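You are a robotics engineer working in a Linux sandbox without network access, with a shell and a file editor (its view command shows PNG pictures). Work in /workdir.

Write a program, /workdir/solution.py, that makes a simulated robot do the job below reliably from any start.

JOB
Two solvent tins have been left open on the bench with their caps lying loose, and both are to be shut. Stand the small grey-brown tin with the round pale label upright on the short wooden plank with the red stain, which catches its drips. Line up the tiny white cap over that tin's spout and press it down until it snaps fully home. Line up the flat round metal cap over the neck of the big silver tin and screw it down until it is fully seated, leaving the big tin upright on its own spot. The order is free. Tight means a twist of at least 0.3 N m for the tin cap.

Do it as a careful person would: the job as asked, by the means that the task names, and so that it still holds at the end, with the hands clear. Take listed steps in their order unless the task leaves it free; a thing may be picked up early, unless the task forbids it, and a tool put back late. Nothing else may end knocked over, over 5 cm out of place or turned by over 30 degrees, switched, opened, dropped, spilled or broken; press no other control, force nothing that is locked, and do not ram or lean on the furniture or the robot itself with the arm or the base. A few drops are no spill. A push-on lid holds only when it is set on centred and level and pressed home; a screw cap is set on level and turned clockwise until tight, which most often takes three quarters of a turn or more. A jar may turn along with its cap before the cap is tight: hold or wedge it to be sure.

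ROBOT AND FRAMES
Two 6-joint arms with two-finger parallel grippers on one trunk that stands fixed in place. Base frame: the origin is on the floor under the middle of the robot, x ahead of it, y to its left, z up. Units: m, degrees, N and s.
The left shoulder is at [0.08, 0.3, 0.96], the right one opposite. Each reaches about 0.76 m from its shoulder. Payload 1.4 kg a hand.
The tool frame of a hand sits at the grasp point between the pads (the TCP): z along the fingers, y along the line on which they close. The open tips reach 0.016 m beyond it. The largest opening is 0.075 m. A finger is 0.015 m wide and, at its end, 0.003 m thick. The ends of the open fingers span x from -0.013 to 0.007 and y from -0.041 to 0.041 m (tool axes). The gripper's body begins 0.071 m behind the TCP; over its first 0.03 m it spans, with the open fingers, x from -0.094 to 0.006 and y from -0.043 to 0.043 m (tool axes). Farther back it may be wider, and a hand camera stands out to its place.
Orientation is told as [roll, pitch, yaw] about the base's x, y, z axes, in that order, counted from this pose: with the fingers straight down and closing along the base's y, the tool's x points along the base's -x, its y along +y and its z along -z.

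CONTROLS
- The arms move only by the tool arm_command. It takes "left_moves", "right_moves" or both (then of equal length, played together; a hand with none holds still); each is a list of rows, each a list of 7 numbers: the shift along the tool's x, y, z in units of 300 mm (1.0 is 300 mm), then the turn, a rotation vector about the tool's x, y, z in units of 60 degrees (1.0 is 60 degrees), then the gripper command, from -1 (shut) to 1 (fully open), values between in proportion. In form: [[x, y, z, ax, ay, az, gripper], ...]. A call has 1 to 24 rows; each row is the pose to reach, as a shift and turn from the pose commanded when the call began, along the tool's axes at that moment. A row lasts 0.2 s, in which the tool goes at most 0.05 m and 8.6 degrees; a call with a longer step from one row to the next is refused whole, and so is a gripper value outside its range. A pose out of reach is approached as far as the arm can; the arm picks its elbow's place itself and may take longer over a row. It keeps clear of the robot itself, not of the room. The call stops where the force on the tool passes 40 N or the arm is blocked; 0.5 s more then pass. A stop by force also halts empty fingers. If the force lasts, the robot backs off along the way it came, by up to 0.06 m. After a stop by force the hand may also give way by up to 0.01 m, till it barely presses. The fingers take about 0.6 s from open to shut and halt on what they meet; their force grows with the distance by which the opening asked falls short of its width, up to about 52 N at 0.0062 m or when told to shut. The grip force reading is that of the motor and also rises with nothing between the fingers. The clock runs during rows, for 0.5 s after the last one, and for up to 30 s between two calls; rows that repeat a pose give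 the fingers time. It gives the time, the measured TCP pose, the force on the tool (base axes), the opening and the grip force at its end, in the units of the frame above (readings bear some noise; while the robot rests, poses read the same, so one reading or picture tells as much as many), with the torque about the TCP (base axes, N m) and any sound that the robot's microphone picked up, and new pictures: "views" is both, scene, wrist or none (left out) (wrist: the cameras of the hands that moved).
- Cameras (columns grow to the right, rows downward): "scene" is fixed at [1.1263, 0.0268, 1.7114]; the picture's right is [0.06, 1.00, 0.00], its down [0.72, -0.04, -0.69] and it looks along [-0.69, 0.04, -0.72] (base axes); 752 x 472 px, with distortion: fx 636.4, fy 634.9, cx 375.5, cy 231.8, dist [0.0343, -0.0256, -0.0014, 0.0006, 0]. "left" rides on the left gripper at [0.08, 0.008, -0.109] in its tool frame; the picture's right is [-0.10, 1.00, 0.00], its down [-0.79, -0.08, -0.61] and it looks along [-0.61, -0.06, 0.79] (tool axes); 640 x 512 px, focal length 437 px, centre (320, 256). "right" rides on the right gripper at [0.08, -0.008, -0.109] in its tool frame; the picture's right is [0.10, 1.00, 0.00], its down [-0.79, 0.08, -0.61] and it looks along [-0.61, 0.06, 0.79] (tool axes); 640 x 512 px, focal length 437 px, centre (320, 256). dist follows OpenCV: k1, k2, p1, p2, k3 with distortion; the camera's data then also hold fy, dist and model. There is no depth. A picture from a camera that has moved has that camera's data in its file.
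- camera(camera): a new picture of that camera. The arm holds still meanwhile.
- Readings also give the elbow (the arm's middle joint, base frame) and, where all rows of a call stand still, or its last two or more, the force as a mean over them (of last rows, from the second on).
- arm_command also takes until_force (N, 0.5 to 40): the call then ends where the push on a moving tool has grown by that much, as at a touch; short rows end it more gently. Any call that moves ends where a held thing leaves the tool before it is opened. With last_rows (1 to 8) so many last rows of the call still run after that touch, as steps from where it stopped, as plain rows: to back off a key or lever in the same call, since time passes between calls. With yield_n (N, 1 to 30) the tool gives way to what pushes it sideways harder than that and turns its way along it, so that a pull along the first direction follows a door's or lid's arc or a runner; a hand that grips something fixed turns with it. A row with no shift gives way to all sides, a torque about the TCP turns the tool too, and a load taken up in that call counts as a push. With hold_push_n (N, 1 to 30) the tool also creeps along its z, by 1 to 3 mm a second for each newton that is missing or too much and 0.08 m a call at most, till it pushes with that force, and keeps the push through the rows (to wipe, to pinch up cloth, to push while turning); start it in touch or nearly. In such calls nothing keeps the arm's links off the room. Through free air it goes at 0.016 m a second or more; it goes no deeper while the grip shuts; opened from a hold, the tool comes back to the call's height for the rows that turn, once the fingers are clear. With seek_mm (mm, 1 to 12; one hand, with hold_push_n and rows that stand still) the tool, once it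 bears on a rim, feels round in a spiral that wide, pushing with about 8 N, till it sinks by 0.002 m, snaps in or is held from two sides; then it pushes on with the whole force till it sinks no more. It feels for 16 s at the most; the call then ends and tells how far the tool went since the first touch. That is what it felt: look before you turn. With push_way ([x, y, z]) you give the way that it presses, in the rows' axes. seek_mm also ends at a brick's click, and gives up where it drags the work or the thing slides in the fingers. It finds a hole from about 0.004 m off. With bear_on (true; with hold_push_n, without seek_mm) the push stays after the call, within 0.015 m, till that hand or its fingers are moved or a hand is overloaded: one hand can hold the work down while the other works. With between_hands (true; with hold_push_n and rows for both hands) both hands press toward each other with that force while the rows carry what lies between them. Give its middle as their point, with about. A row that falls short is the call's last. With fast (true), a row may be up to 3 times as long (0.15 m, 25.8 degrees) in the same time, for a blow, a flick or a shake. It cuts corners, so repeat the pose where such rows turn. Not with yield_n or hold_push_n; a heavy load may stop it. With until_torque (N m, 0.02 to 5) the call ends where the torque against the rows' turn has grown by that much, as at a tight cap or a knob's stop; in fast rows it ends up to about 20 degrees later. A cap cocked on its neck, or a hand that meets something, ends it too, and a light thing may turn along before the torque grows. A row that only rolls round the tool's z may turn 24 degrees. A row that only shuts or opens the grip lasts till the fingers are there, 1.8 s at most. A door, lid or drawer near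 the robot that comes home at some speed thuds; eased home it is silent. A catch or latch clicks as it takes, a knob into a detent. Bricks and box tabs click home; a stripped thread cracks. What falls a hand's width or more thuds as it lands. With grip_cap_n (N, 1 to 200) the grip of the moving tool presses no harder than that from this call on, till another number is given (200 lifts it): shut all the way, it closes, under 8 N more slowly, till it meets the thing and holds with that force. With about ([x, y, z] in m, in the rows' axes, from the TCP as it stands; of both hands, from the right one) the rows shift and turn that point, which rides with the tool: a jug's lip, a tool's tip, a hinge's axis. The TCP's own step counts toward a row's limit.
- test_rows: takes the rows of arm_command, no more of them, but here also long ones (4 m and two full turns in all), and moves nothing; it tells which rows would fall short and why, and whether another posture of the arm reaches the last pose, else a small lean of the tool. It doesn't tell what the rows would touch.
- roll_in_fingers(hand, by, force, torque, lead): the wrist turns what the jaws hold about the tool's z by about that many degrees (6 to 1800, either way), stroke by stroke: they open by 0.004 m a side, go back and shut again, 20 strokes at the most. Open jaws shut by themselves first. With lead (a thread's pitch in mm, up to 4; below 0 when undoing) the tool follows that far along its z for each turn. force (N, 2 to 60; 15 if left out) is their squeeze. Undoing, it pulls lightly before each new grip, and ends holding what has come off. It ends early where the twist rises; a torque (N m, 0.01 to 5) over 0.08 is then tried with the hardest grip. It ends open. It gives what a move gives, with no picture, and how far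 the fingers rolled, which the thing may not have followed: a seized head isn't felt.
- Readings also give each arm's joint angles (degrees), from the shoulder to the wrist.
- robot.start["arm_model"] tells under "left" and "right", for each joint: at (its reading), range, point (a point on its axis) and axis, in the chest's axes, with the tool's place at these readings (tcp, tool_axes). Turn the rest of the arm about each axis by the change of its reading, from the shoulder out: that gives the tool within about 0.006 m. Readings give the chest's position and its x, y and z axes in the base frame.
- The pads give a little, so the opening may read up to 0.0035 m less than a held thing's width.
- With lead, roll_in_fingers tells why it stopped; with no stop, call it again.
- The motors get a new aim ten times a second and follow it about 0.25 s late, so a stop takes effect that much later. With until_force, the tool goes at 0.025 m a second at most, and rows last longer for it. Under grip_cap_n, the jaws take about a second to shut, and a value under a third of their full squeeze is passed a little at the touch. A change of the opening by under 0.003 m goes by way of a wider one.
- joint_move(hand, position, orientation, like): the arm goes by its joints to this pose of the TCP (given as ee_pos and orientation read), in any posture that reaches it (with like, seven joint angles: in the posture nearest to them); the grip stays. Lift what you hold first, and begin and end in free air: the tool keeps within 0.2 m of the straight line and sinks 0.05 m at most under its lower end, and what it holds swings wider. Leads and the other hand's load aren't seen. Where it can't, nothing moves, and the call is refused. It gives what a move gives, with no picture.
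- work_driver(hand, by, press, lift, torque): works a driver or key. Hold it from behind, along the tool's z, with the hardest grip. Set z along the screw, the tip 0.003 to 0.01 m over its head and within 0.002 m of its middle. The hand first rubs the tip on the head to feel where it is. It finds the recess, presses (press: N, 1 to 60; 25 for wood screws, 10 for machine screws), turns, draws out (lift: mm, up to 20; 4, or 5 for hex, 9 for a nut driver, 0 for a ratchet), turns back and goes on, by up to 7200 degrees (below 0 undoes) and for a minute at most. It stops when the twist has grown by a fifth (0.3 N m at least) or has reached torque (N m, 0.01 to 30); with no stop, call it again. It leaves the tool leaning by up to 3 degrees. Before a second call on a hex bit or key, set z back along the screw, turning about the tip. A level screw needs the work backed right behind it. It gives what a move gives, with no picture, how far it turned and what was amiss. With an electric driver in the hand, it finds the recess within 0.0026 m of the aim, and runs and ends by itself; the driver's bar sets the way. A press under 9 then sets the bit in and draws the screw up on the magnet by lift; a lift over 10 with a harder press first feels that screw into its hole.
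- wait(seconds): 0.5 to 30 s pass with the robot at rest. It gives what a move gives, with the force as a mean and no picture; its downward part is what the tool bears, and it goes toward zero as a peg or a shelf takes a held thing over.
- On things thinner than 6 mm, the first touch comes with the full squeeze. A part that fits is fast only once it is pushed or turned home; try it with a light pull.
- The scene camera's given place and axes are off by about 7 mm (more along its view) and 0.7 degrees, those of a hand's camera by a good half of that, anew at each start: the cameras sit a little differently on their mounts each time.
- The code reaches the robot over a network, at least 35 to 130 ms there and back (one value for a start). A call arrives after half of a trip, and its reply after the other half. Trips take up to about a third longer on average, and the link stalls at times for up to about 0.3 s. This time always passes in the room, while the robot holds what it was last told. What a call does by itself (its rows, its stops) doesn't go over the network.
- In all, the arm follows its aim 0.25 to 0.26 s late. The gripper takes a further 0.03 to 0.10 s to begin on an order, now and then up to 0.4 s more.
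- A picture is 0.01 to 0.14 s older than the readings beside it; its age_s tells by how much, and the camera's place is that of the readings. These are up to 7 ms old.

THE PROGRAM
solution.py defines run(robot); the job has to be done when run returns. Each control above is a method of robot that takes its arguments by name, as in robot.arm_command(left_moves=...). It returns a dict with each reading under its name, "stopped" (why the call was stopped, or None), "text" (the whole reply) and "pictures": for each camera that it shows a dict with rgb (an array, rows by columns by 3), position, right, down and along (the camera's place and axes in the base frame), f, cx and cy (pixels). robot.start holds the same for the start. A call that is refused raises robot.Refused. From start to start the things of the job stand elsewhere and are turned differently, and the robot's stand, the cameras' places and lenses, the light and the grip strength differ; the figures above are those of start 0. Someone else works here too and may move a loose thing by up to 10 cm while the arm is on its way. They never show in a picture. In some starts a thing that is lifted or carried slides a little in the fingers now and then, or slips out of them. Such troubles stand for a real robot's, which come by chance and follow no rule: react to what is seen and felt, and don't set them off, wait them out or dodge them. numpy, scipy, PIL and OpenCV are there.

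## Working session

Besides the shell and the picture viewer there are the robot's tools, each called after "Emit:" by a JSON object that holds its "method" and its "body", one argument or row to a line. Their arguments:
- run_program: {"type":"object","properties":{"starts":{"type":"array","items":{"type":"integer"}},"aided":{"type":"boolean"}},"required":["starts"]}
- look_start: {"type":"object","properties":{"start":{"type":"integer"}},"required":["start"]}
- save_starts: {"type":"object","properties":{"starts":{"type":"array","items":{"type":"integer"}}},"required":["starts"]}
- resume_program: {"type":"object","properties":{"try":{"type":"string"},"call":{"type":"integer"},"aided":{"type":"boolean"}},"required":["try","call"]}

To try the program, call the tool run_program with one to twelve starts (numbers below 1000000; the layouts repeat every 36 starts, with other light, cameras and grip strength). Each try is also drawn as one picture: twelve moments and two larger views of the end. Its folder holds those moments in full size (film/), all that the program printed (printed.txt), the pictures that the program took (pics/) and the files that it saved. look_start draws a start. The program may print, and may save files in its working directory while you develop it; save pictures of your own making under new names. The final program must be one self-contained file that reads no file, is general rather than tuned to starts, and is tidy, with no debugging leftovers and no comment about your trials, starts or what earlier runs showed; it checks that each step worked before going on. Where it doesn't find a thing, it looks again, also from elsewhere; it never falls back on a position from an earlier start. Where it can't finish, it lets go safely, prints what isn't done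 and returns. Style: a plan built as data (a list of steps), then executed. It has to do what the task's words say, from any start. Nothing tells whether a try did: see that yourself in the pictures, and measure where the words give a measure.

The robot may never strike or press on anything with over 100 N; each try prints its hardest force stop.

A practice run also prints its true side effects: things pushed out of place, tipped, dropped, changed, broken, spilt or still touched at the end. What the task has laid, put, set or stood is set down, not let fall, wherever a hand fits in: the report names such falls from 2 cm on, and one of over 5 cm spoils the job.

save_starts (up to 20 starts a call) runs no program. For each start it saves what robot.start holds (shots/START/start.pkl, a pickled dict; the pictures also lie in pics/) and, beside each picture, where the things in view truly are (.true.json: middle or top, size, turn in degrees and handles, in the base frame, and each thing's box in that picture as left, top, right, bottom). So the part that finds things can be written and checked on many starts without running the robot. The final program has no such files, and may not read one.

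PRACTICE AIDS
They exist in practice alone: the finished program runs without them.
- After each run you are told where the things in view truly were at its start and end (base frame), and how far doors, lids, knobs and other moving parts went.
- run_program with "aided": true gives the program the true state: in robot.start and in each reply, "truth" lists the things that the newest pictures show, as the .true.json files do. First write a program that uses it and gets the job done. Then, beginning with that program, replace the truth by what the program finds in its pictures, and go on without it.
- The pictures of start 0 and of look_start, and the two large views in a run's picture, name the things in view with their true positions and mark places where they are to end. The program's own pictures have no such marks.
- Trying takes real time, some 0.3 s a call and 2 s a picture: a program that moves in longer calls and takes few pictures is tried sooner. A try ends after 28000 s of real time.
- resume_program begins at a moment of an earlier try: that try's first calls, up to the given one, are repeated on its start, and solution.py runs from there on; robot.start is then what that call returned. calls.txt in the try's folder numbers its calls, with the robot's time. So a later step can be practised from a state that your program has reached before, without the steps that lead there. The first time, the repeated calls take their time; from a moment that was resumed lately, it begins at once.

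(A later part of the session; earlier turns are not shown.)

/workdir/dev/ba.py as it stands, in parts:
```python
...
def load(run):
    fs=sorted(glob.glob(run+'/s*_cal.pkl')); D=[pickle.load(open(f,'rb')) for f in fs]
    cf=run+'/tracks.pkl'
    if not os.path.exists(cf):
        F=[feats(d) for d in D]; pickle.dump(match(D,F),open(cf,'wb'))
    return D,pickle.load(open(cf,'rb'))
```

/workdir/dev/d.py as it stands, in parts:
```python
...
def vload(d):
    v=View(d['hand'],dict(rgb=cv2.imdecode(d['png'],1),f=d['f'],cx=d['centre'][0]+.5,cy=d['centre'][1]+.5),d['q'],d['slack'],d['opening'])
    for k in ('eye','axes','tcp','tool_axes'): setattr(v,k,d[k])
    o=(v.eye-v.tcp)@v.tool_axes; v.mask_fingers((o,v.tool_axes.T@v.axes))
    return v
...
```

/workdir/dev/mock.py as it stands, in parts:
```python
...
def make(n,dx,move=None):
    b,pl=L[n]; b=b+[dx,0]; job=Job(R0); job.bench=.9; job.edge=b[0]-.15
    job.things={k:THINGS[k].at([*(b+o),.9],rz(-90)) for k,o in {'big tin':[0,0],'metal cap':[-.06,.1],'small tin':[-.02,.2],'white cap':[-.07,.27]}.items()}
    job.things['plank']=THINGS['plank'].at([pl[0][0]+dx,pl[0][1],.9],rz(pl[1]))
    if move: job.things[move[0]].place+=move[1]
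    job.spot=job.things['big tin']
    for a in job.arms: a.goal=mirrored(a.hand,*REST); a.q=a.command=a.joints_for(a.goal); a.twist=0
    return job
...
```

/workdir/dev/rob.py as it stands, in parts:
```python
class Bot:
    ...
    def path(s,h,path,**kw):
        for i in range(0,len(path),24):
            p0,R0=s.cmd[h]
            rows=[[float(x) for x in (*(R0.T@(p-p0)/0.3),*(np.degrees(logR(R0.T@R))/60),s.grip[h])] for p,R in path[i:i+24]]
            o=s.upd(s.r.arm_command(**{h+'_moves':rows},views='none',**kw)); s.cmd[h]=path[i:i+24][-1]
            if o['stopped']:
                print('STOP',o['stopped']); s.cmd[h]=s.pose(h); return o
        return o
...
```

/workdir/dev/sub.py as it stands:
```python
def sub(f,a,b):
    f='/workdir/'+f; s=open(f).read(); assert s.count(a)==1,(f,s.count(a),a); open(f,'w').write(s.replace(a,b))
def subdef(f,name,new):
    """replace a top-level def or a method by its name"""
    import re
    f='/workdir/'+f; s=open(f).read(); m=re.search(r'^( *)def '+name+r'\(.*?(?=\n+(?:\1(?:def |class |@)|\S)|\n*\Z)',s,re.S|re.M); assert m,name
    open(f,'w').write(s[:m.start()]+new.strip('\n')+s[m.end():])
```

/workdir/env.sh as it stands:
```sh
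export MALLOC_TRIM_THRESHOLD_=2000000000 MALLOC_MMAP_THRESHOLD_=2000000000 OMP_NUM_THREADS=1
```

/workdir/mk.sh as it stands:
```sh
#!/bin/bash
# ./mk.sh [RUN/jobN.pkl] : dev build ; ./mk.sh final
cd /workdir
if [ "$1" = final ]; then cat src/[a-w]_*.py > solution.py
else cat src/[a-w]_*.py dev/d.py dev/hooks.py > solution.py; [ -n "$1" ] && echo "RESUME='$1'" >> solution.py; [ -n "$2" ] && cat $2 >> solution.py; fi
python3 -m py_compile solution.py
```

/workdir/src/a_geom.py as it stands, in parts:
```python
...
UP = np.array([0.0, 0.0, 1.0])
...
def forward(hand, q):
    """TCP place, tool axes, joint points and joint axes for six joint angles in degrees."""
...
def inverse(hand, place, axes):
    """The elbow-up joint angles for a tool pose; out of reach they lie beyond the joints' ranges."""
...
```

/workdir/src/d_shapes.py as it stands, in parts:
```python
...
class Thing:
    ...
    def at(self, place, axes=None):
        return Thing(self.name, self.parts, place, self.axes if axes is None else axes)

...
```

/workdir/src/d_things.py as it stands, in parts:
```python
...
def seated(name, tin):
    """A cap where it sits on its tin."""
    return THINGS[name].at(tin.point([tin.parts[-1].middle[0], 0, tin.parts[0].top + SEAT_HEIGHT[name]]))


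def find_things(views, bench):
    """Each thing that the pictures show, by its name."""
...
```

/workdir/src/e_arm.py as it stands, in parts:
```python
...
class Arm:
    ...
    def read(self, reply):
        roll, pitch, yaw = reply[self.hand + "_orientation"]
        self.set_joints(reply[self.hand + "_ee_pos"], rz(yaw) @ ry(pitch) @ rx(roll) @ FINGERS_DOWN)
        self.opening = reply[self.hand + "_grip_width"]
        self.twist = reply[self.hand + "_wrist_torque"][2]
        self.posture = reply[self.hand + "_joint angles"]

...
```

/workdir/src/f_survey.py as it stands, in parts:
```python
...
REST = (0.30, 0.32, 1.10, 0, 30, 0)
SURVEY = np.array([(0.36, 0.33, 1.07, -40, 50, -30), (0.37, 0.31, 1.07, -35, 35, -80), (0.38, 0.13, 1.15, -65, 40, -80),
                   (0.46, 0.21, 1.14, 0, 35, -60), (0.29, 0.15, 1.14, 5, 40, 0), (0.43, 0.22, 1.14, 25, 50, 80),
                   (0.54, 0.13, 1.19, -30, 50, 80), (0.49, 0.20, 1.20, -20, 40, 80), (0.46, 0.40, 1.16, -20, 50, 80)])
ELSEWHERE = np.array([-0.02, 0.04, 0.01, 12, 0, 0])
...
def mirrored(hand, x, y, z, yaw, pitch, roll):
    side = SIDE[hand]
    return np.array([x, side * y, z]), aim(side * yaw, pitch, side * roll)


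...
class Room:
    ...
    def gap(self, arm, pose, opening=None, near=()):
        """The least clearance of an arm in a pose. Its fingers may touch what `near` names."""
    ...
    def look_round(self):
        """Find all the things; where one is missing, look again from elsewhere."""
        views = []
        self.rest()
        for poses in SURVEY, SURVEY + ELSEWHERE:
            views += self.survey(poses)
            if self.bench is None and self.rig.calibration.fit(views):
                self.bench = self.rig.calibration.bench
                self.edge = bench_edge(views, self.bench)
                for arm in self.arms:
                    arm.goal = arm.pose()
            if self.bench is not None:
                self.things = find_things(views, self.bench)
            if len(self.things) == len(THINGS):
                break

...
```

```bash
cd /workdir && . env.sh && cat > dev/t30.py <<'E'
exec(open('/workdir/dev/lib.py').read())
def tours(run):
    T=[];cur=[]
    for f in sorted(glob.glob(f'/workdir/runs/{run}/v*.pkl'),key=lambda f:int(os.path.basename(f)[1:].split('_')[0])):
        d=pickle.load(open(f,'rb'))
        if d['caller'] in('survey','<listcomp>'): cur.append(d)
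        elif cur: T.append(cur); cur=[]
    return T+([cur] if cur else [])
if __name__=='__main__':
  for run,b in (('024_start26',.8973),('024_start9',.8982)):
    for T in [tours(run)[k] for k in (1,-1)]:
        V=[vload(d) for d in T[:18]]; full=find_things(V,b)
        for sub in (range(9),[1,3,5,6,8],[2,3,5,7,8],[0,2,4,6,8]):
            t=time.time(); F=find_things([V[2*i+k] for i in sub for k in (0,1)],b)
            print(run,list(sub),f'{time.time()-t:.0f}s','; '.join(f"{n} {np.linalg.norm(F[n].place-full[n].place)*1000:.1f} s{F[n].support:.2f}" if n in F else n+' MISSING' for n in full))
E
python3 dev/t30.py
```

```text
024_start26 [0, 1, 2, 3, 4, 5, 6, 7, 8] 5s big tin 0.0 s0.52; small tin 0.0 s0.38; plank 0.0 s0.54; metal cap 0.0 s0.69; white cap 0.0 s0.63
024_start26 [1, 3, 5, 6, 8] 3s big tin 0.1 s0.52; small tin 1.0 s0.39; plank 0.1 s0.53; metal cap 0.2 s0.69; white cap 0.1 s0.62
024_start26 [2, 3, 5, 7, 8] 4s big tin 0.1 s0.53; small tin 0.8 s0.42; plank 0.1 s0.54; metal cap 0.1 s0.69; white cap 0.2 s0.59
024_start26 [0, 2, 4, 6, 8] 4s big tin 0.1 s0.52; small tin 0.3 s0.40; plank 0.2 s0.54; metal cap 0.0 s0.69; white cap 0.0 s0.62
024_start26 [0, 1, 2, 3, 4, 5, 6, 7, 8] 5s big tin 0.0 s0.44; small tin 0.0 s0.39; plank 0.0 s0.54; metal cap 0.0 s0.48; white cap 0.0 s0.63
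024_start26 [1, 3, 5, 6, 8] 2s big tin 0.3 s0.44; small tin 1.3 s0.40; plank 0.1 s0.53; metal cap 0.1 s0.46; white cap 0.1 s0.63
024_start26 [2, 3, 5, 7, 8] 3s big tin 0.4 s0.45; small tin 1.6 s0.42; plank 0.2 s0.54; metal cap 0.1 s0.51; white cap 0.1 s0.60
024_start26 [0, 2, 4, 6, 8] 3s big tin 0.2 s0.46; small tin 0.1 s0.41; plank 0.1 s0.55; metal cap 0.1 s0.47; white cap 0.1 s0.63
024_start9 [0, 1, 2, 3, 4, 5, 6, 7, 8] 4s big tin 0.0 s0.45; small tin 0.0 s0.48; plank 0.0 s0.55; metal cap 0.0 s0.50; white cap 0.0 s0.56
024_start9 [1, 3, 5, 6, 8] 2s big tin 0.3 s0.45; small tin 0.2 s0.45; plank 0.1 s0.56; metal cap 0.2 s0.49; white cap 0.2 s0.57
024_start9 [2, 3, 5, 7, 8] 2s big tin 0.3 s0.45; small tin 0.2 s0.47; plank 0.1 s0.57; metal cap 0.2 s0.52; white cap 0.1 s0.57
024_start9 [0, 2, 4, 6, 8] 3s big tin 0.2 s0.45; small tin 0.6 s0.48; plank 0.1 s0.55; metal cap 0.1 s0.48; white cap 0.2 s0.55
024_start9 [0, 1, 2, 3, 4, 5, 6, 7, 8] 5s big tin 0.0 s0.45; small tin 0.0 s0.48; plank 0.0 s0.56; metal cap 0.0 s0.49; white cap 0.0 s0.56
024_start9 [1, 3, 5, 6, 8] 2s big tin 0.5 s0.46; small tin 0.2 s0.44; plank 0.2 s0.56; metal cap 0.2 s0.48; white cap 0.1 s0.57
024_start9 [2, 3, 5, 7, 8] 3s big tin 0.4 s0.44; small tin 0.3 s0.46; plank 0.1 s0.57; metal cap 0.2 s0.50; white cap 0.1 s0.57
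024_start9 [0, 2, 4, 6, 8] 2s big tin 0.3 s0.45; small tin 0.8 s0.49; plank 0.0 s0.55; metal cap 0.2 s0.47; white cap 0.2 s0.57
```

```bash
cd /workdir && . env.sh && python3 - <<'E'
exec(open('/workdir/dev/sub.py').read())
sub('src/f_survey.py',"        for poses in SURVEY, SURVEY + ELSEWHERE:\n","        for poses in SURVEY if self.bench is None else SURVEY[::2], SURVEY + ELSEWHERE:\n")
E
cat > /tmp/q.py <<'E'
__name__='x'
exec(open('/workdir/dev/mock.py').read())
for tag,poses in (('full',SURVEY),('half',SURVEY[::2]),('else',SURVEY+ELSEWHERE)):
  worst={}
  for n,dx,mv in [(26,-.02,0),(12,-.02,0),(26,-.02,-.06),(12,-.02,-.06),(5,-.02,-.06)]:
    job=make(n,dx); job.things['big tin'].place[0]+=mv; job.things['metal cap']=seated('metal cap',job.things['big tin']); job.things['small tin']=job.things['small tin'].at(job.things['plank'].place+.02*UP)
    P=[REST]+list(poses)+[REST]
    for k,(a,b) in enumerate(zip(P,P[1:])):
        for s in np.linspace(0,1,9):
            for arm in job.arms: arm.goal=forward(arm.hand,(1-s)*inverse(arm.hand,*mirrored(arm.hand,*a))+s*inverse(arm.hand,*mirrored(arm.hand,*b)))[:2]
            worst[k,mv]=min(worst.get((k,mv),9),min(job.gap(arm,arm.goal,.075) for arm in job.arms))
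  print(tag,[round(worst[k,0]*1000) for k in range(len(P)-1)],[round(worst[k,-.06]*1000) for k in range(len(P)-1)])
E
python3 /tmp/q.py; ./mk.sh
```

```text
full [67, 55, 55, 46, 46, 66, 32, 59, 49, 60] [42, 22, 19, 18, 20, 17, 12, 59, 43, 36]
half [67, 54, 68, 51, 41, 60] [42, 23, 43, 49, 39, 36]
else [95, 70, 69, 62, 62, 70, 40, 69, 64, 77] [73, 40, 34, 30, 30, 33, 25, 69, 58, 52]
```

Emit:
{"method": "run_program", "body": {
  "starts": [31,3,0,12],
  "aided": true
}}

```text
start 31: the program ran to its end; ended at 936 s after 547 calls; force stops 0; side effects: none; picture: runs/027_start31/film.png
truly, at the start (base frame, m): naphtha tin middle [0.67, -0.02, 0.962], turned -90.0 degrees; finish test plank middle [0.598, 0.214, 0.91], turned -107.0 degrees; thinner tin middle [0.69, -0.22, 0.993], turned -90.0 degrees; tin cap middle [0.63, -0.12, 0.906], turned -90.0 degrees; spout cap middle [0.62, 0.05, 0.908], turned -90.0 degrees
truly, at the end (base frame, m): naphtha tin middle [0.598, 0.212, 0.982], turned -95.0 degrees; finish test plank middle [0.598, 0.214, 0.91], turned -107.0 degrees; thinner tin middle [0.681, -0.219, 0.993], turned -90.0 degrees; spout cap middle [0.598, 0.212, 1.04], turned -101.0 degrees
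truly, parts that move: meter dial turns from 0 (shut) to 100 (open) degrees: 0 at the start, 0 to 0 on the way, 0 at the end; heat dial turns from 0 (shut) to 240 (open) degrees: 0 at the start, 0 to 0 on the way, 0 at the end
Trouble with 'bring the big tin within reach of both hands': the right arm does not reach there.
Trouble with 'lay the metal cap where a hand can take it to its tin': no hand can take the metal cap.
Trouble with 'lay the metal cap where a hand can take it to its tin': no hand can take the metal cap.
Trouble with 'lay the metal cap where a hand can take it to its tin': no hand can take the metal cap.
Trouble with 'lay the metal cap where a hand can take it to its tin': no hand can take the metal cap.
Trouble with 'lay the metal cap where a hand can take it to its tin': no hand can take the metal cap.
Not done: bring the big tin within reach of both hands.
Not done: screw the metal cap tight.

start 3: the program ran to its end; ended at 644 s after 376 calls; force stops 0; side effects: none; picture: runs/027_start3/film.png
truly, at the start (base frame, m): naphtha tin middle [0.62, -0.02, 0.962], turned -90.0 degrees; finish test plank middle [0.614, 0.222, 0.91], turned 56.0 degrees; thinner tin middle [0.64, -0.22, 0.993], turned -90.0 degrees; tin cap middle [0.58, -0.12, 0.906], turned -90.0 degrees; spout cap middle [0.57, 0.05, 0.908], turned -90.0 degrees; grimy bridge cover middle [0.825, 0.3, 0.908], turned -78.0 degrees; solder spool middle [0.82, -0.23, 0.917], turned -150.0 degrees; spare pickup middle [0.83, 0.2, 0.908], turned -82.0 degrees; nine volt battery middle [0.81, 0.135, 0.924], turned -90.0 degrees
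truly, at the end (base frame, m): naphtha tin middle [0.618, 0.222, 0.982], turned -98.0 degrees; finish test plank middle [0.614, 0.222, 0.91], turned 56.0 degrees; thinner tin middle [0.636, -0.217, 0.993], turned -89.0 degrees; spout cap middle [0.618, 0.222, 1.04], turned -107.0 degrees; tin cap middle [0.636, -0.242, 1.083], turned 2.0 degrees
truly, parts that move: heat dial turns from 0 (shut) to 240 (open) degrees: 0 at the start, 0 to 0 on the way, 0 at the end

start 0: the program ran to its end; ended at 692 s after 380 calls; force stops 0; side effects: none; picture: runs/027_start0/film.png
truly, at the start (base frame, m): naphtha tin middle [0.62, 0.08, 0.962], turned -90.0 degrees; finish test plank middle [0.666, 0.246, 0.91], turned -102.0 degrees; thinner tin middle [0.64, -0.12, 0.993], turned -90.0 degrees; spout cap middle [0.57, 0.15, 0.908], turned -90.0 degrees; tin cap middle [0.58, -0.02, 0.906], turned -90.0 degrees; nine volt battery middle [0.81, 0.235, 0.924], turned -90.0 degrees; spare pickup middle [0.83, 0.3, 0.908], turned -82.0 degrees; grimy bridge cover middle [0.825, 0.4, 0.908], turned -78.0 degrees
truly, at the end (base frame, m): naphtha tin middle [0.688, 0.299, 0.982], turned -88.0 degrees; finish test plank middle [0.687, 0.302, 0.91], turned -104.0 degrees; thinner tin middle [0.636, -0.122, 0.993], turned -90.0 degrees; tin cap middle [0.636, -0.147, 1.083], turned -8.0 degrees; spout cap middle [0.688, 0.299, 1.04], turned -96.0 degrees
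truly, parts that move: meter dial turns from 0 (shut) to 100 (open) degrees: 0 at the start, 0 to 0 on the way, 0 at the end; cleaner start button slides from 0 (shut) to 3 (open) mm: -0 at the start, -0 to -0 on the way, -0 at the end; ultrasonic cleaner lid turns from 0 (shut) to 98 (open) degrees: -0 at the start, -0 to -0 on the way, -0 at the end; heat dial turns from 0 (shut) to 240 (open) degrees: 0 at the start, 0 to 0 on the way, 0 at the end
Trouble with 'stand the small tin on the plank': a move was stopped: stopped in row 10 (left hand): the held thing left the tool; the commanded pose is now the measured o

start 12: the program ran to its end; ended at 596 s after 348 calls; force stops 0; side effects: none; picture: runs/027_start12/film.png
truly, at the start (base frame, m): naphtha tin middle [0.52, -0.07, 0.962], turned -90.0 degrees; finish test plank middle [0.553, 0.228, 0.91], turned -61.0 degrees; thinner tin middle [0.54, -0.27, 0.993], turned -90.0 degrees; tin cap middle [0.48, -0.17, 0.906], turned -90.0 degrees; spout cap middle [0.47, 0.0, 0.908], turned -90.0 degrees; solder spool middle [0.72, -0.28, 0.917], turned -150.0 degrees; wiring block middle [0.73, -0.185, 0.916], turned -90.0 degrees
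truly, at the end (base frame, m): naphtha tin middle [0.554, 0.229, 0.982], turned -98.0 degrees; finish test plank middle [0.553, 0.228, 0.91], turned -61.0 degrees; thinner tin middle [0.539, -0.27, 0.993], turned -89.0 degrees; tin cap middle [0.54, -0.295, 1.083], turned -25.0 degrees; spout cap middle [0.554, 0.229, 1.04], turned -109.0 degrees
truly, parts that move: cleaner start button slides from 0 (shut) to 3 (open) mm: -0 at the start, -0 to -0 on the way, -0 at the end; ultrasonic cleaner lid turns from 0 (shut) to 98 (open) degrees: -0 at the start, -0 to -0 on the way, -0 at the end; heat dial turns from 0 (shut) to 240 (open) degrees: 0 at the start, 0 to 0 on the way, 0 at the end; meter dial turns from 0 (shut) to 100 (open) degrees: 0 at the start, 0 to 0 on the way, 0 at the end
```

```bash
cd /workdir; grep -vE "match|release|F 0.0|F 4|press" runs/027_start31/log.txt | cut -c1-230 | sed -n '1,200p' | awk '/bring the big/{f=1} f' | head -40; echo; grep -n -B12 -A14 "^Trouble" runs/027_start0/log.txt | cut -c1-230
```

```text
157[261] STEP bring the big tin within reach of both hands
157[261] move_in right metal cap [ 623. -121.  916.] yaw -13 pitch 39 margin 12
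167[287]   grasp metal cap 0.0296 dp [-1.9 -0.4  0.4]
Trouble with 'bring the big tin within reach of both hands': the right arm does not reach there.
191[326] FOUND bench 0.8975 edge 0.538 big tin [ 688. -222.  897.] -90 s0.52; small tin [596. 211. 919.] 83 s0.44; plank [596. 212. 898.] 73 s0.54; metal cap [ 629. -120.  898.] 0 s0.69; white cap [ 597.  211. 1030.] 0 s0.56
191[326] STEP bring the big tin within reach of both hands
191[326] move_in right metal cap [ 624. -119.  916.] yaw -12 pitch 43 margin 23
201[352]   grasp metal cap 0.0296 dp [-0.2 -1.5 -2.3]
226[394] FOUND bench 0.8975 edge 0.538 big tin [ 688. -222.  897.] -90 s0.52; small tin [597. 211. 919.] 83 s0.44; plank [596. 212. 898.] 73 s0.54; metal cap [ 582. -354.  898.] 0 s0.69; white cap [ 597.  211. 1030.] 0 s0.57
226[394] STEP bring the big tin within reach of both hands
226[394] SLIDE to [ 628. -192.  897.] -78
226[394] move_in right neck [ 680. -248. 1089.] yaw 7 pitch 60 margin 8
233[414]   grasp neck 0.0251 dp [ 0.2 -0.6 -0.8]
234[415]     ~ r F -5.0 yaw 7 dp [ 1.6  0.2 -0.6] dR [0.1 0.1 0.1] T -0.03 w 0.0251 f [-14.9, -1.4, -12.8]
235[420]     ~ r F -5.0 yaw 19 dp [ 5.  -4.7  1.5] dR [-0.7 -1.2 -0.8] T -0.18 w 0.0251 f [-1.9, -1.1, -8.1]
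257[452] FOUND bench 0.8975 edge 0.538 big tin [ 635. -200.  898.] -80 s0.51; small tin [596. 211. 919.] 83 s0.44; plank [596. 212. 898.] 73 s0.55; metal cap [ 582. -354.  898.] 0 s0.68; white cap [ 597.  211. 1030.] 0 s0.57
257[452] STEP bring the big tin within reach of both hands
257[452] SLIDE to [ 620. -185.  898.] -80
257[452] move_in right neck [ 632. -226. 1090.] yaw 10 pitch 55 margin 21
267[467]   grasp neck 0.0251 dp [ 0.1  0.9 -2. ]
268[469]     ~ r F -5.0 yaw 10 dp [ 0.   0.2 -1.4] dR [-0.1  0.3 -0.1] T -0.04 w 0.0251 f [10.1, 1.7, 0.5]
269[470]     ~ r F -5.0 yaw 10 dp [ 5.3 -6.1  0.3] dR [-1.2 -0.8 -0.7] T 0.02 w 0.0251 f [9.9, 0.3, 0.5]
291[502] FOUND bench 0.8975 edge 0.538 big tin [ 627. -196.  898.] -82 s0.52; small tin [597. 211. 919.] 83 s0.45; plank [596. 212. 898.] 73 s0.54; metal cap [ 582. -354.  898.] 0 s0.69; white cap [ 597.  211. 1030.] 0 s0.55
291[502] STEP bring the big tin within reach of both hands
291[502] SLIDE to [ 612. -196.  898.] -82
291[502] move_in right neck [ 624. -223. 1090.] yaw 10 pitch 55 margin 26
298[515]   grasp neck 0.0253 dp [-0.7  1.5 -0.7]
299[516]     ~ r F -5.0 yaw 10 dp [-2.3 -0.6  0.2] dR [-0.3  0.6 -0.1] T 0.01 w 0.0253 f [-14.2, -2.1, -11.3]
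300[518]     ~ r F -5.0 yaw 10 dp [ 6.  -1.3  0.6] dR [-0.  -0.9 -0.2] T 0.0 w 0.0253 f [9.9, 0.9, 0.8]
322[550] FOUND bench 0.8975 edge 0.538 big tin [ 622. -200.  898.] -84 s0.52; small tin [596. 211. 919.] 83 s0.44; plank [596. 212. 898.] 73 s0.54; metal cap [ 582. -354.  898.] 0 s0.69; white cap [ 597.  211. 1030.] 0 s0.55
322[550] STEP set the metal cap on the big tin's neck
322[550] move_in right metal cap [ 575. -353.  915.] yaw -6 pitch 55 margin 65
330[565]   grasp metal cap 0.0295 dp [ 0.1 -0.9  0.4]
335[584]   watch left [ 578. -124. 1116.] yaw -119 pitch 73
337[584]   OFFSET [-0.6  0.5 11.1] dp [-0.3  1.  -1.5] roll 0.0 tin cap:[[0.626, -0.222, 1.103], -71.0, 1, [1.097, 1.109]]
341[587]   OFFSET [1.3 1.  0.8] dp [ 0.9  1.8 -3.6] roll -0.4 tin cap:[[0.628, -0.222, 1.092], -71.0, 2, [1.085, 1.098]]
345[591]   OFFSET [0.  0.4 3.7] dp [ 0.5  2.2 -2.5] roll -1.0 tin cap:[[0.626, -0.222, 1.095], -70.0, 2, [1.088, 1.101]]
347[595]     ~ r F 3 yaw 8 dp [-0.1  3.6  0.4] dR [0.6 0.2 0.2] T 0.09 w 0.0295 f [-9.4, -2.6, -3.5]
373[636] FOUND bench 0.8975 edge 0.538 big tin [ 622. -200.  898.] -84 s0.47; small tin [597. 211. 919.] 83 s0.45; plank [596. 212. 898.] 73 s0.54; metal cap [ 625. -225. 1078.] 0 s0.51; white cap [ 597.  211. 1030.] 0 s0.57
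373[636] STEP leave the big tin on its own spot

42-   >> 63 heard: snap
43-63[110]     press 13 [-2.8 -1.5 -1.1]
44-64[113]     press 17 [-1.7 -2.  -1.1]
45-65[114]     ~ l F 0.0 yaw -24 dp [-1.6 -1.  -1.2] dR [-0.3  0.4 -0.1] T 0.06 w 0.0122 f [0.6, -1.1, -0.1]
46-65[114]   release left
47-67[118]     ~ l F 0.0 yaw -24 dp [0.4 0.1 0.3] dR [-0.  -0.3  0.1] T 0.02 w 0.0402 f [3.3, -2.1, 0.4]
48-90[162] FOUND bench 0.8976 edge 0.493 big tin [ 643. -126.  897.] -91 s0.47; small tin [627.  75. 898.] 86 s0.40; plank [694. 295. 897.] 76 s0.46; metal cap [584. -26. 897.] 0 s0.66; white cap [ 628.   74. 1010.] 0 s0.56
49-90[162] STEP stand the small tin on the plank
50-90[162] move_in left small tin [625.  75. 972.] yaw -4 pitch 55 margin 36
51-93[177]     match l 93 small tin [0.5 1. ] s0.41
52-95[180]     match l 95 small tin [ 0.4 -0.9] s0.37
53-97[186]   grasp small tin 0.0462 dp [ 0.6  0.2 -0.3]
54:Trouble with 'stand the small tin on the plank': a move was stopped: stopped in row 10 (left hand): the held thing left the tool; the commanded pose is now the measured one.
55-101[193]     ~ l F 0.0 yaw -3 dp [ 0.5  0.4 -2.1] dR [0.  0.1 0. ] T 0.03 w 0.0001 f [-3.8, 0.8, -2.3]
56-101[193]   release left
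57-103[197]     ~ l F 0.0 yaw -3 dp [ 0.1  0.4 -1.8] dR [-0.1 -0.  -0.1] T -0.05 w 0.0249 f [6.6, -3.7, 2.4]
58-122[229] FOUND bench 0.8976 edge 0.493 big tin [ 643. -126.  897.] -91 s0.46; small tin [645.  80. 898.] 84 s0.41; plank [694. 295. 897.] 76 s0.45; metal cap [584. -26. 897.] 0 s0.65; white cap [ 645.   80. 1010.] 0 s0.54
59-122[229] STEP stand the small tin on the plank
60-122[229] move_in left small tin [642.  80. 972.] yaw -6 pitch 55 margin 31
61-125[243]     match l 125 small tin [ 0.8 -0.8] s0.40
62-127[244]     match l 127 small tin [ 0.3 -0.9] s0.36
63-132[252]   grasp small tin 0.0458 dp [0.9 0.3 1. ]
64-137[274]   watch right [ 668.  163. 1021.] yaw 73 pitch 88
65-138[274]     match r 138 plank [ 1.5 -1.6] s0.64
66-143[280]     ~ l F 0.0 yaw 0 dp [-0.1 -1.2  4.7] dR [-0.  -0.4 -0.2] T 0.04 w 0.0458 f [7.2, 0.5, 1.9]
67-143[280]   release left
68-145[284]     ~ l F 0.0 yaw 0 dp [2.5 1.8 6.2] dR [ 0.1 -1.3  0.1] T -0.01 w 0.0746 f [9.1, -0.5, 1.2]
```

```bash
cd /workdir && awk '/leave the big tin/{f=1} f' runs/027_start31/log.txt | cut -c1-260 | head -16; for s in 3 0 12; do echo "== $s"; awk '/bring the big/{f=1} f' runs/027_start$s/log.txt | grep -E "SLIDE|FOUND|F -5|stroke" | cut -c1-105; grep -E "F 4" runs/027_start$s/log.txt | sed -E 's/.* T ([^ ]+) .*/\1/' | tr '\n' ' '; echo; grep -c OFFSET runs/027_start$s/log.txt; done
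```

```text
373[636] STEP leave the big tin on its own spot
373[636] SLIDE to [ 688. -222.  897.] -90
373[636] move_in right metal cap [ 616. -226. 1090.] yaw 10 pitch 65 margin 50
376[644]     match r 376 metal cap [0.7 0.6] s0.48
378[646]     match r 378 metal cap [ 0. -0.] s0.45
380[649]   grasp metal cap 0.0294 dp [ 0.2  0.2 -0.8]
381[650]     ~ r F -5.0 yaw 10 dp [11.   1.4 31.3] dR [ 0.8 -5.8  0.1] T -0.04 w 0.0294 f [-1.0, 1.3, -2.3]
382[655]     ~ r F -5.0 yaw 3 dp [ 8.2  0.5 58.3] dR [ 1.  -9.5 -0. ] T 0.04 w 0.0294 f [-10.4, -0.9, -6.1]
383[657]     ~ r F 0.0 yaw 3 dp [-1.5 -0.7  0.4] dR [ 0.1  0.2 -0.1] T 0.02 w 0.0294 f [4.8, 0.3, 3.1]
383[657]   release right
   >> 384 heard: thud
385[660]     ~ r F 0.0 yaw 3 dp [ 0.3  0.8 -0.8] dR [-0.   0.1  0.1] T 0.08 w 0.0548 f [0.5, -0.8, -0.7]
404[689] FOUND bench 0.8975 edge 0.538 big tin [ 622. -200.  898.] -84 s0.53; small tin [596. 211. 919.] 83 s0.45; plank [596. 212. 898.] 73 s0.55; metal cap [ 686. -247.  897.] 0 s0.36; white cap [ 597.  211. 1030.] 0 s0.58
404[689] STEP lay the metal cap where a hand can take it to its tin
Trouble with 'lay the metal cap where a hand can take it to its tin': no hand can take the metal cap.
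420[718] FOUND bench 0.8975 edge 0.538 big tin [ 622. -200.  898.] -84 s0.52; small tin [596. 211. 919.] 83 s0.44; plank [596. 212. 898.] 73 s0.55; metal cap [ 686. -247.  897.] 0 s0.38; white cap [ 597.  211. 1030.] 0 s0.55
== 3
127[232] SLIDE to [ 633. -190.  892.] -77
135[254]     ~ r F -5.0 yaw 8 dp [-0.1 -0.4 -0.7] dR [-0.1  0.1 -0. ] T 0.02 w 0.0251 f [-6.4, -1.2, -10.
136[257]     ~ r F -5.0 yaw 20 dp [ 3.1 -5.1  2.4] dR [-0.9 -0.8 -0.9] T -0.16 w 0.0251 f [-9.5, -1.2, -1
158[291] FOUND bench 0.8929 edge 0.496 big tin [ 642. -203.  892.] -82 s0.52; small tin [623. 222. 913.] 
158[291] SLIDE to [ 612. -203.  892.] -70
166[314]     ~ r F -5.0 yaw 9 dp [ 0.1  0.9 -0.6] dR [-0.   0.1  0. ] T -0.1 w 0.0253 f [-13.7, 0.2, -10.
167[318]     ~ r F -5.0 yaw 21 dp [ 5.6 -0.6  1.3] dR [-0.  -1.2 -0.3] T -0.14 w 0.0253 f [13.2, 1.5, 1.9
189[351] FOUND bench 0.8929 edge 0.496 big tin [ 622. -204.  892.] -70 s0.50; small tin [623. 222. 913.] 
245[446] FOUND bench 0.8929 edge 0.496 big tin [ 622. -205.  892.] -70 s0.45; small tin [623. 222. 913.] 
253[465]   stroke (65, 45, -15)
345[592] FOUND bench 0.8929 edge 0.496 big tin [ 622. -205.  893.] -70 s0.47; small tin [623. 222. 913.] 
345[592] SLIDE to [ 648. -220.  891.] -90
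353[606]     ~ r F -5.0 yaw 10 dp [-0.2  1.  -0.7] dR [0.1 0.2 0.2] T -0.02 w 0.0296 f [-12.3, -0.1, -10.
354[611]     ~ r F -5.0 yaw -10 dp [-3.   2.3  0.3] dR [-0.1  0.4  1.1] T 0.1 w 0.0296 f [-10.9, -2.1, -9
376[644] FOUND bench 0.8929 edge 0.496 big tin [ 644. -217.  893.] -89 s0.48; small tin [623. 222. 913.] 
0.04 0.11 0.1 0.15 0.11 0.14 0.06 0.11 0.06 0.1 0.12 0.11 0.07 0.11 0.09 0.07 0.18 0.05 0.09 0.09 0.12 0.13 0.14 0.12 0.24 0.43 0.41 0.55 0.59 0.58 
6
== 0
168[329] SLIDE to [ 643. -126.  897.] -79
177[348]     ~ r F -5.0 yaw 7 dp [ 0.8  0.3 -0.3] dR [-0.  -0.1  0.1] T 0.01 w 0.0252 f [-10.7, -4.5, -13
178[351]     ~ r F -5.0 yaw 19 dp [-0.2 -0.5  0.2] dR [-0.2 -0.2 -0.3] T -0.12 w 0.0252 f [-7.9, -1.0, -8
200[388] FOUND bench 0.8976 edge 0.493 big tin [ 644. -129.  897.] -80 s0.44; small tin [695. 292. 918.] 
250[482] FOUND bench 0.8976 edge 0.493 big tin [ 641. -129.  898.] -79 s0.40; small tin [695. 293. 918.] 
259[500]   stroke (70, 45, -15)
346[634] FOUND bench 0.8976 edge 0.493 big tin [ 642. -133.  898.] -72 s0.41; small tin [695. 292. 918.] 
346[634] SLIDE to [ 643. -126.  897.] -91
357[653]     ~ r F -5.0 yaw 16 dp [-0.8  0.8 -2.3] dR [-0.2  0.1 -0. ] T -0.05 w 0.0297 f [-11.3, -2.1, -
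358[657]     ~ r F -5.0 yaw -2 dp [-2.2  0.2 -0.2] dR [-0.2  0.5  0.5] T 0.16 w 0.0297 f [2.7, 0.2, 0.8]
380[692] FOUND bench 0.8976 edge 0.493 big tin [ 639. -128.  898.] -90 s0.42; small tin [695. 293. 918.] 
0.12 0.11 0.1 0.14 0.14 0.13 0.06 0.14 0.11 0.13 0.06 0.12 0.05 0.1 0.13 0.11 0.11 0.07 0.06 0.12 0.14 0.1 0.14 0.11 0.24 0.46 0.56 0.58 
7
== 12
130[239] SLIDE to [ 560. -266.  897.] -77
138[256]     ~ r F -5.0 yaw 4 dp [ 0.4  0.3 -0.9] dR [-0.3  0.1 -0.1] T -0.1 w 0.0253 f [-9.7, -0.9, -10.
139[259]     ~ r F -5.0 yaw 16 dp [ 0.7 -0.7 -1.5] dR [-0.2  0.2 -0.4] T -0.13 w 0.0253 f [-11.5, 1.3, -1
161[297] FOUND bench 0.8975 edge 0.41 big tin [ 560. -268.  897.] -78 s0.49; small tin [571. 232. 919.] 8
211[387] FOUND bench 0.8975 edge 0.41 big tin [ 560. -267.  897.] -78 s0.44; small tin [571. 232. 919.] 8
222[409]   stroke (50, 45, -5)
317[546] FOUND bench 0.8975 edge 0.41 big tin [ 559. -268.  897.] -72 s0.44; small tin [571. 232. 919.] 8
317[546] SLIDE to [ 560. -266.  897.] -89
325[560]     ~ r F -5.0 yaw 4 dp [ 0.4 -0.6 -1.8] dR [-0.2  0.   0.1] T -0.01 w 0.0299 f [-10.3, 0.9, -13
326[564]     ~ r F -5.0 yaw -13 dp [ 0.1 -0.3 -0.6] dR [-0.4  0.3  0.1] T 0.08 w 0.0299 f [-6.1, -1.2, -9
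348[596] FOUND bench 0.8975 edge 0.41 big tin [ 559. -266.  897.] -89 s0.45; small tin [571. 232. 919.] 8
0.06 0.07 0.08 0.15 0.11 0.09 0.18 0.13 0.15 0.11 0.05 0.17 0.14 0.14 0.12 0.06 0.13 0.09 0.18 0.12 0.1 0.15 0.14 0.16 0.29 0.33 0.24 0.53 0.58 0.63 
6
```

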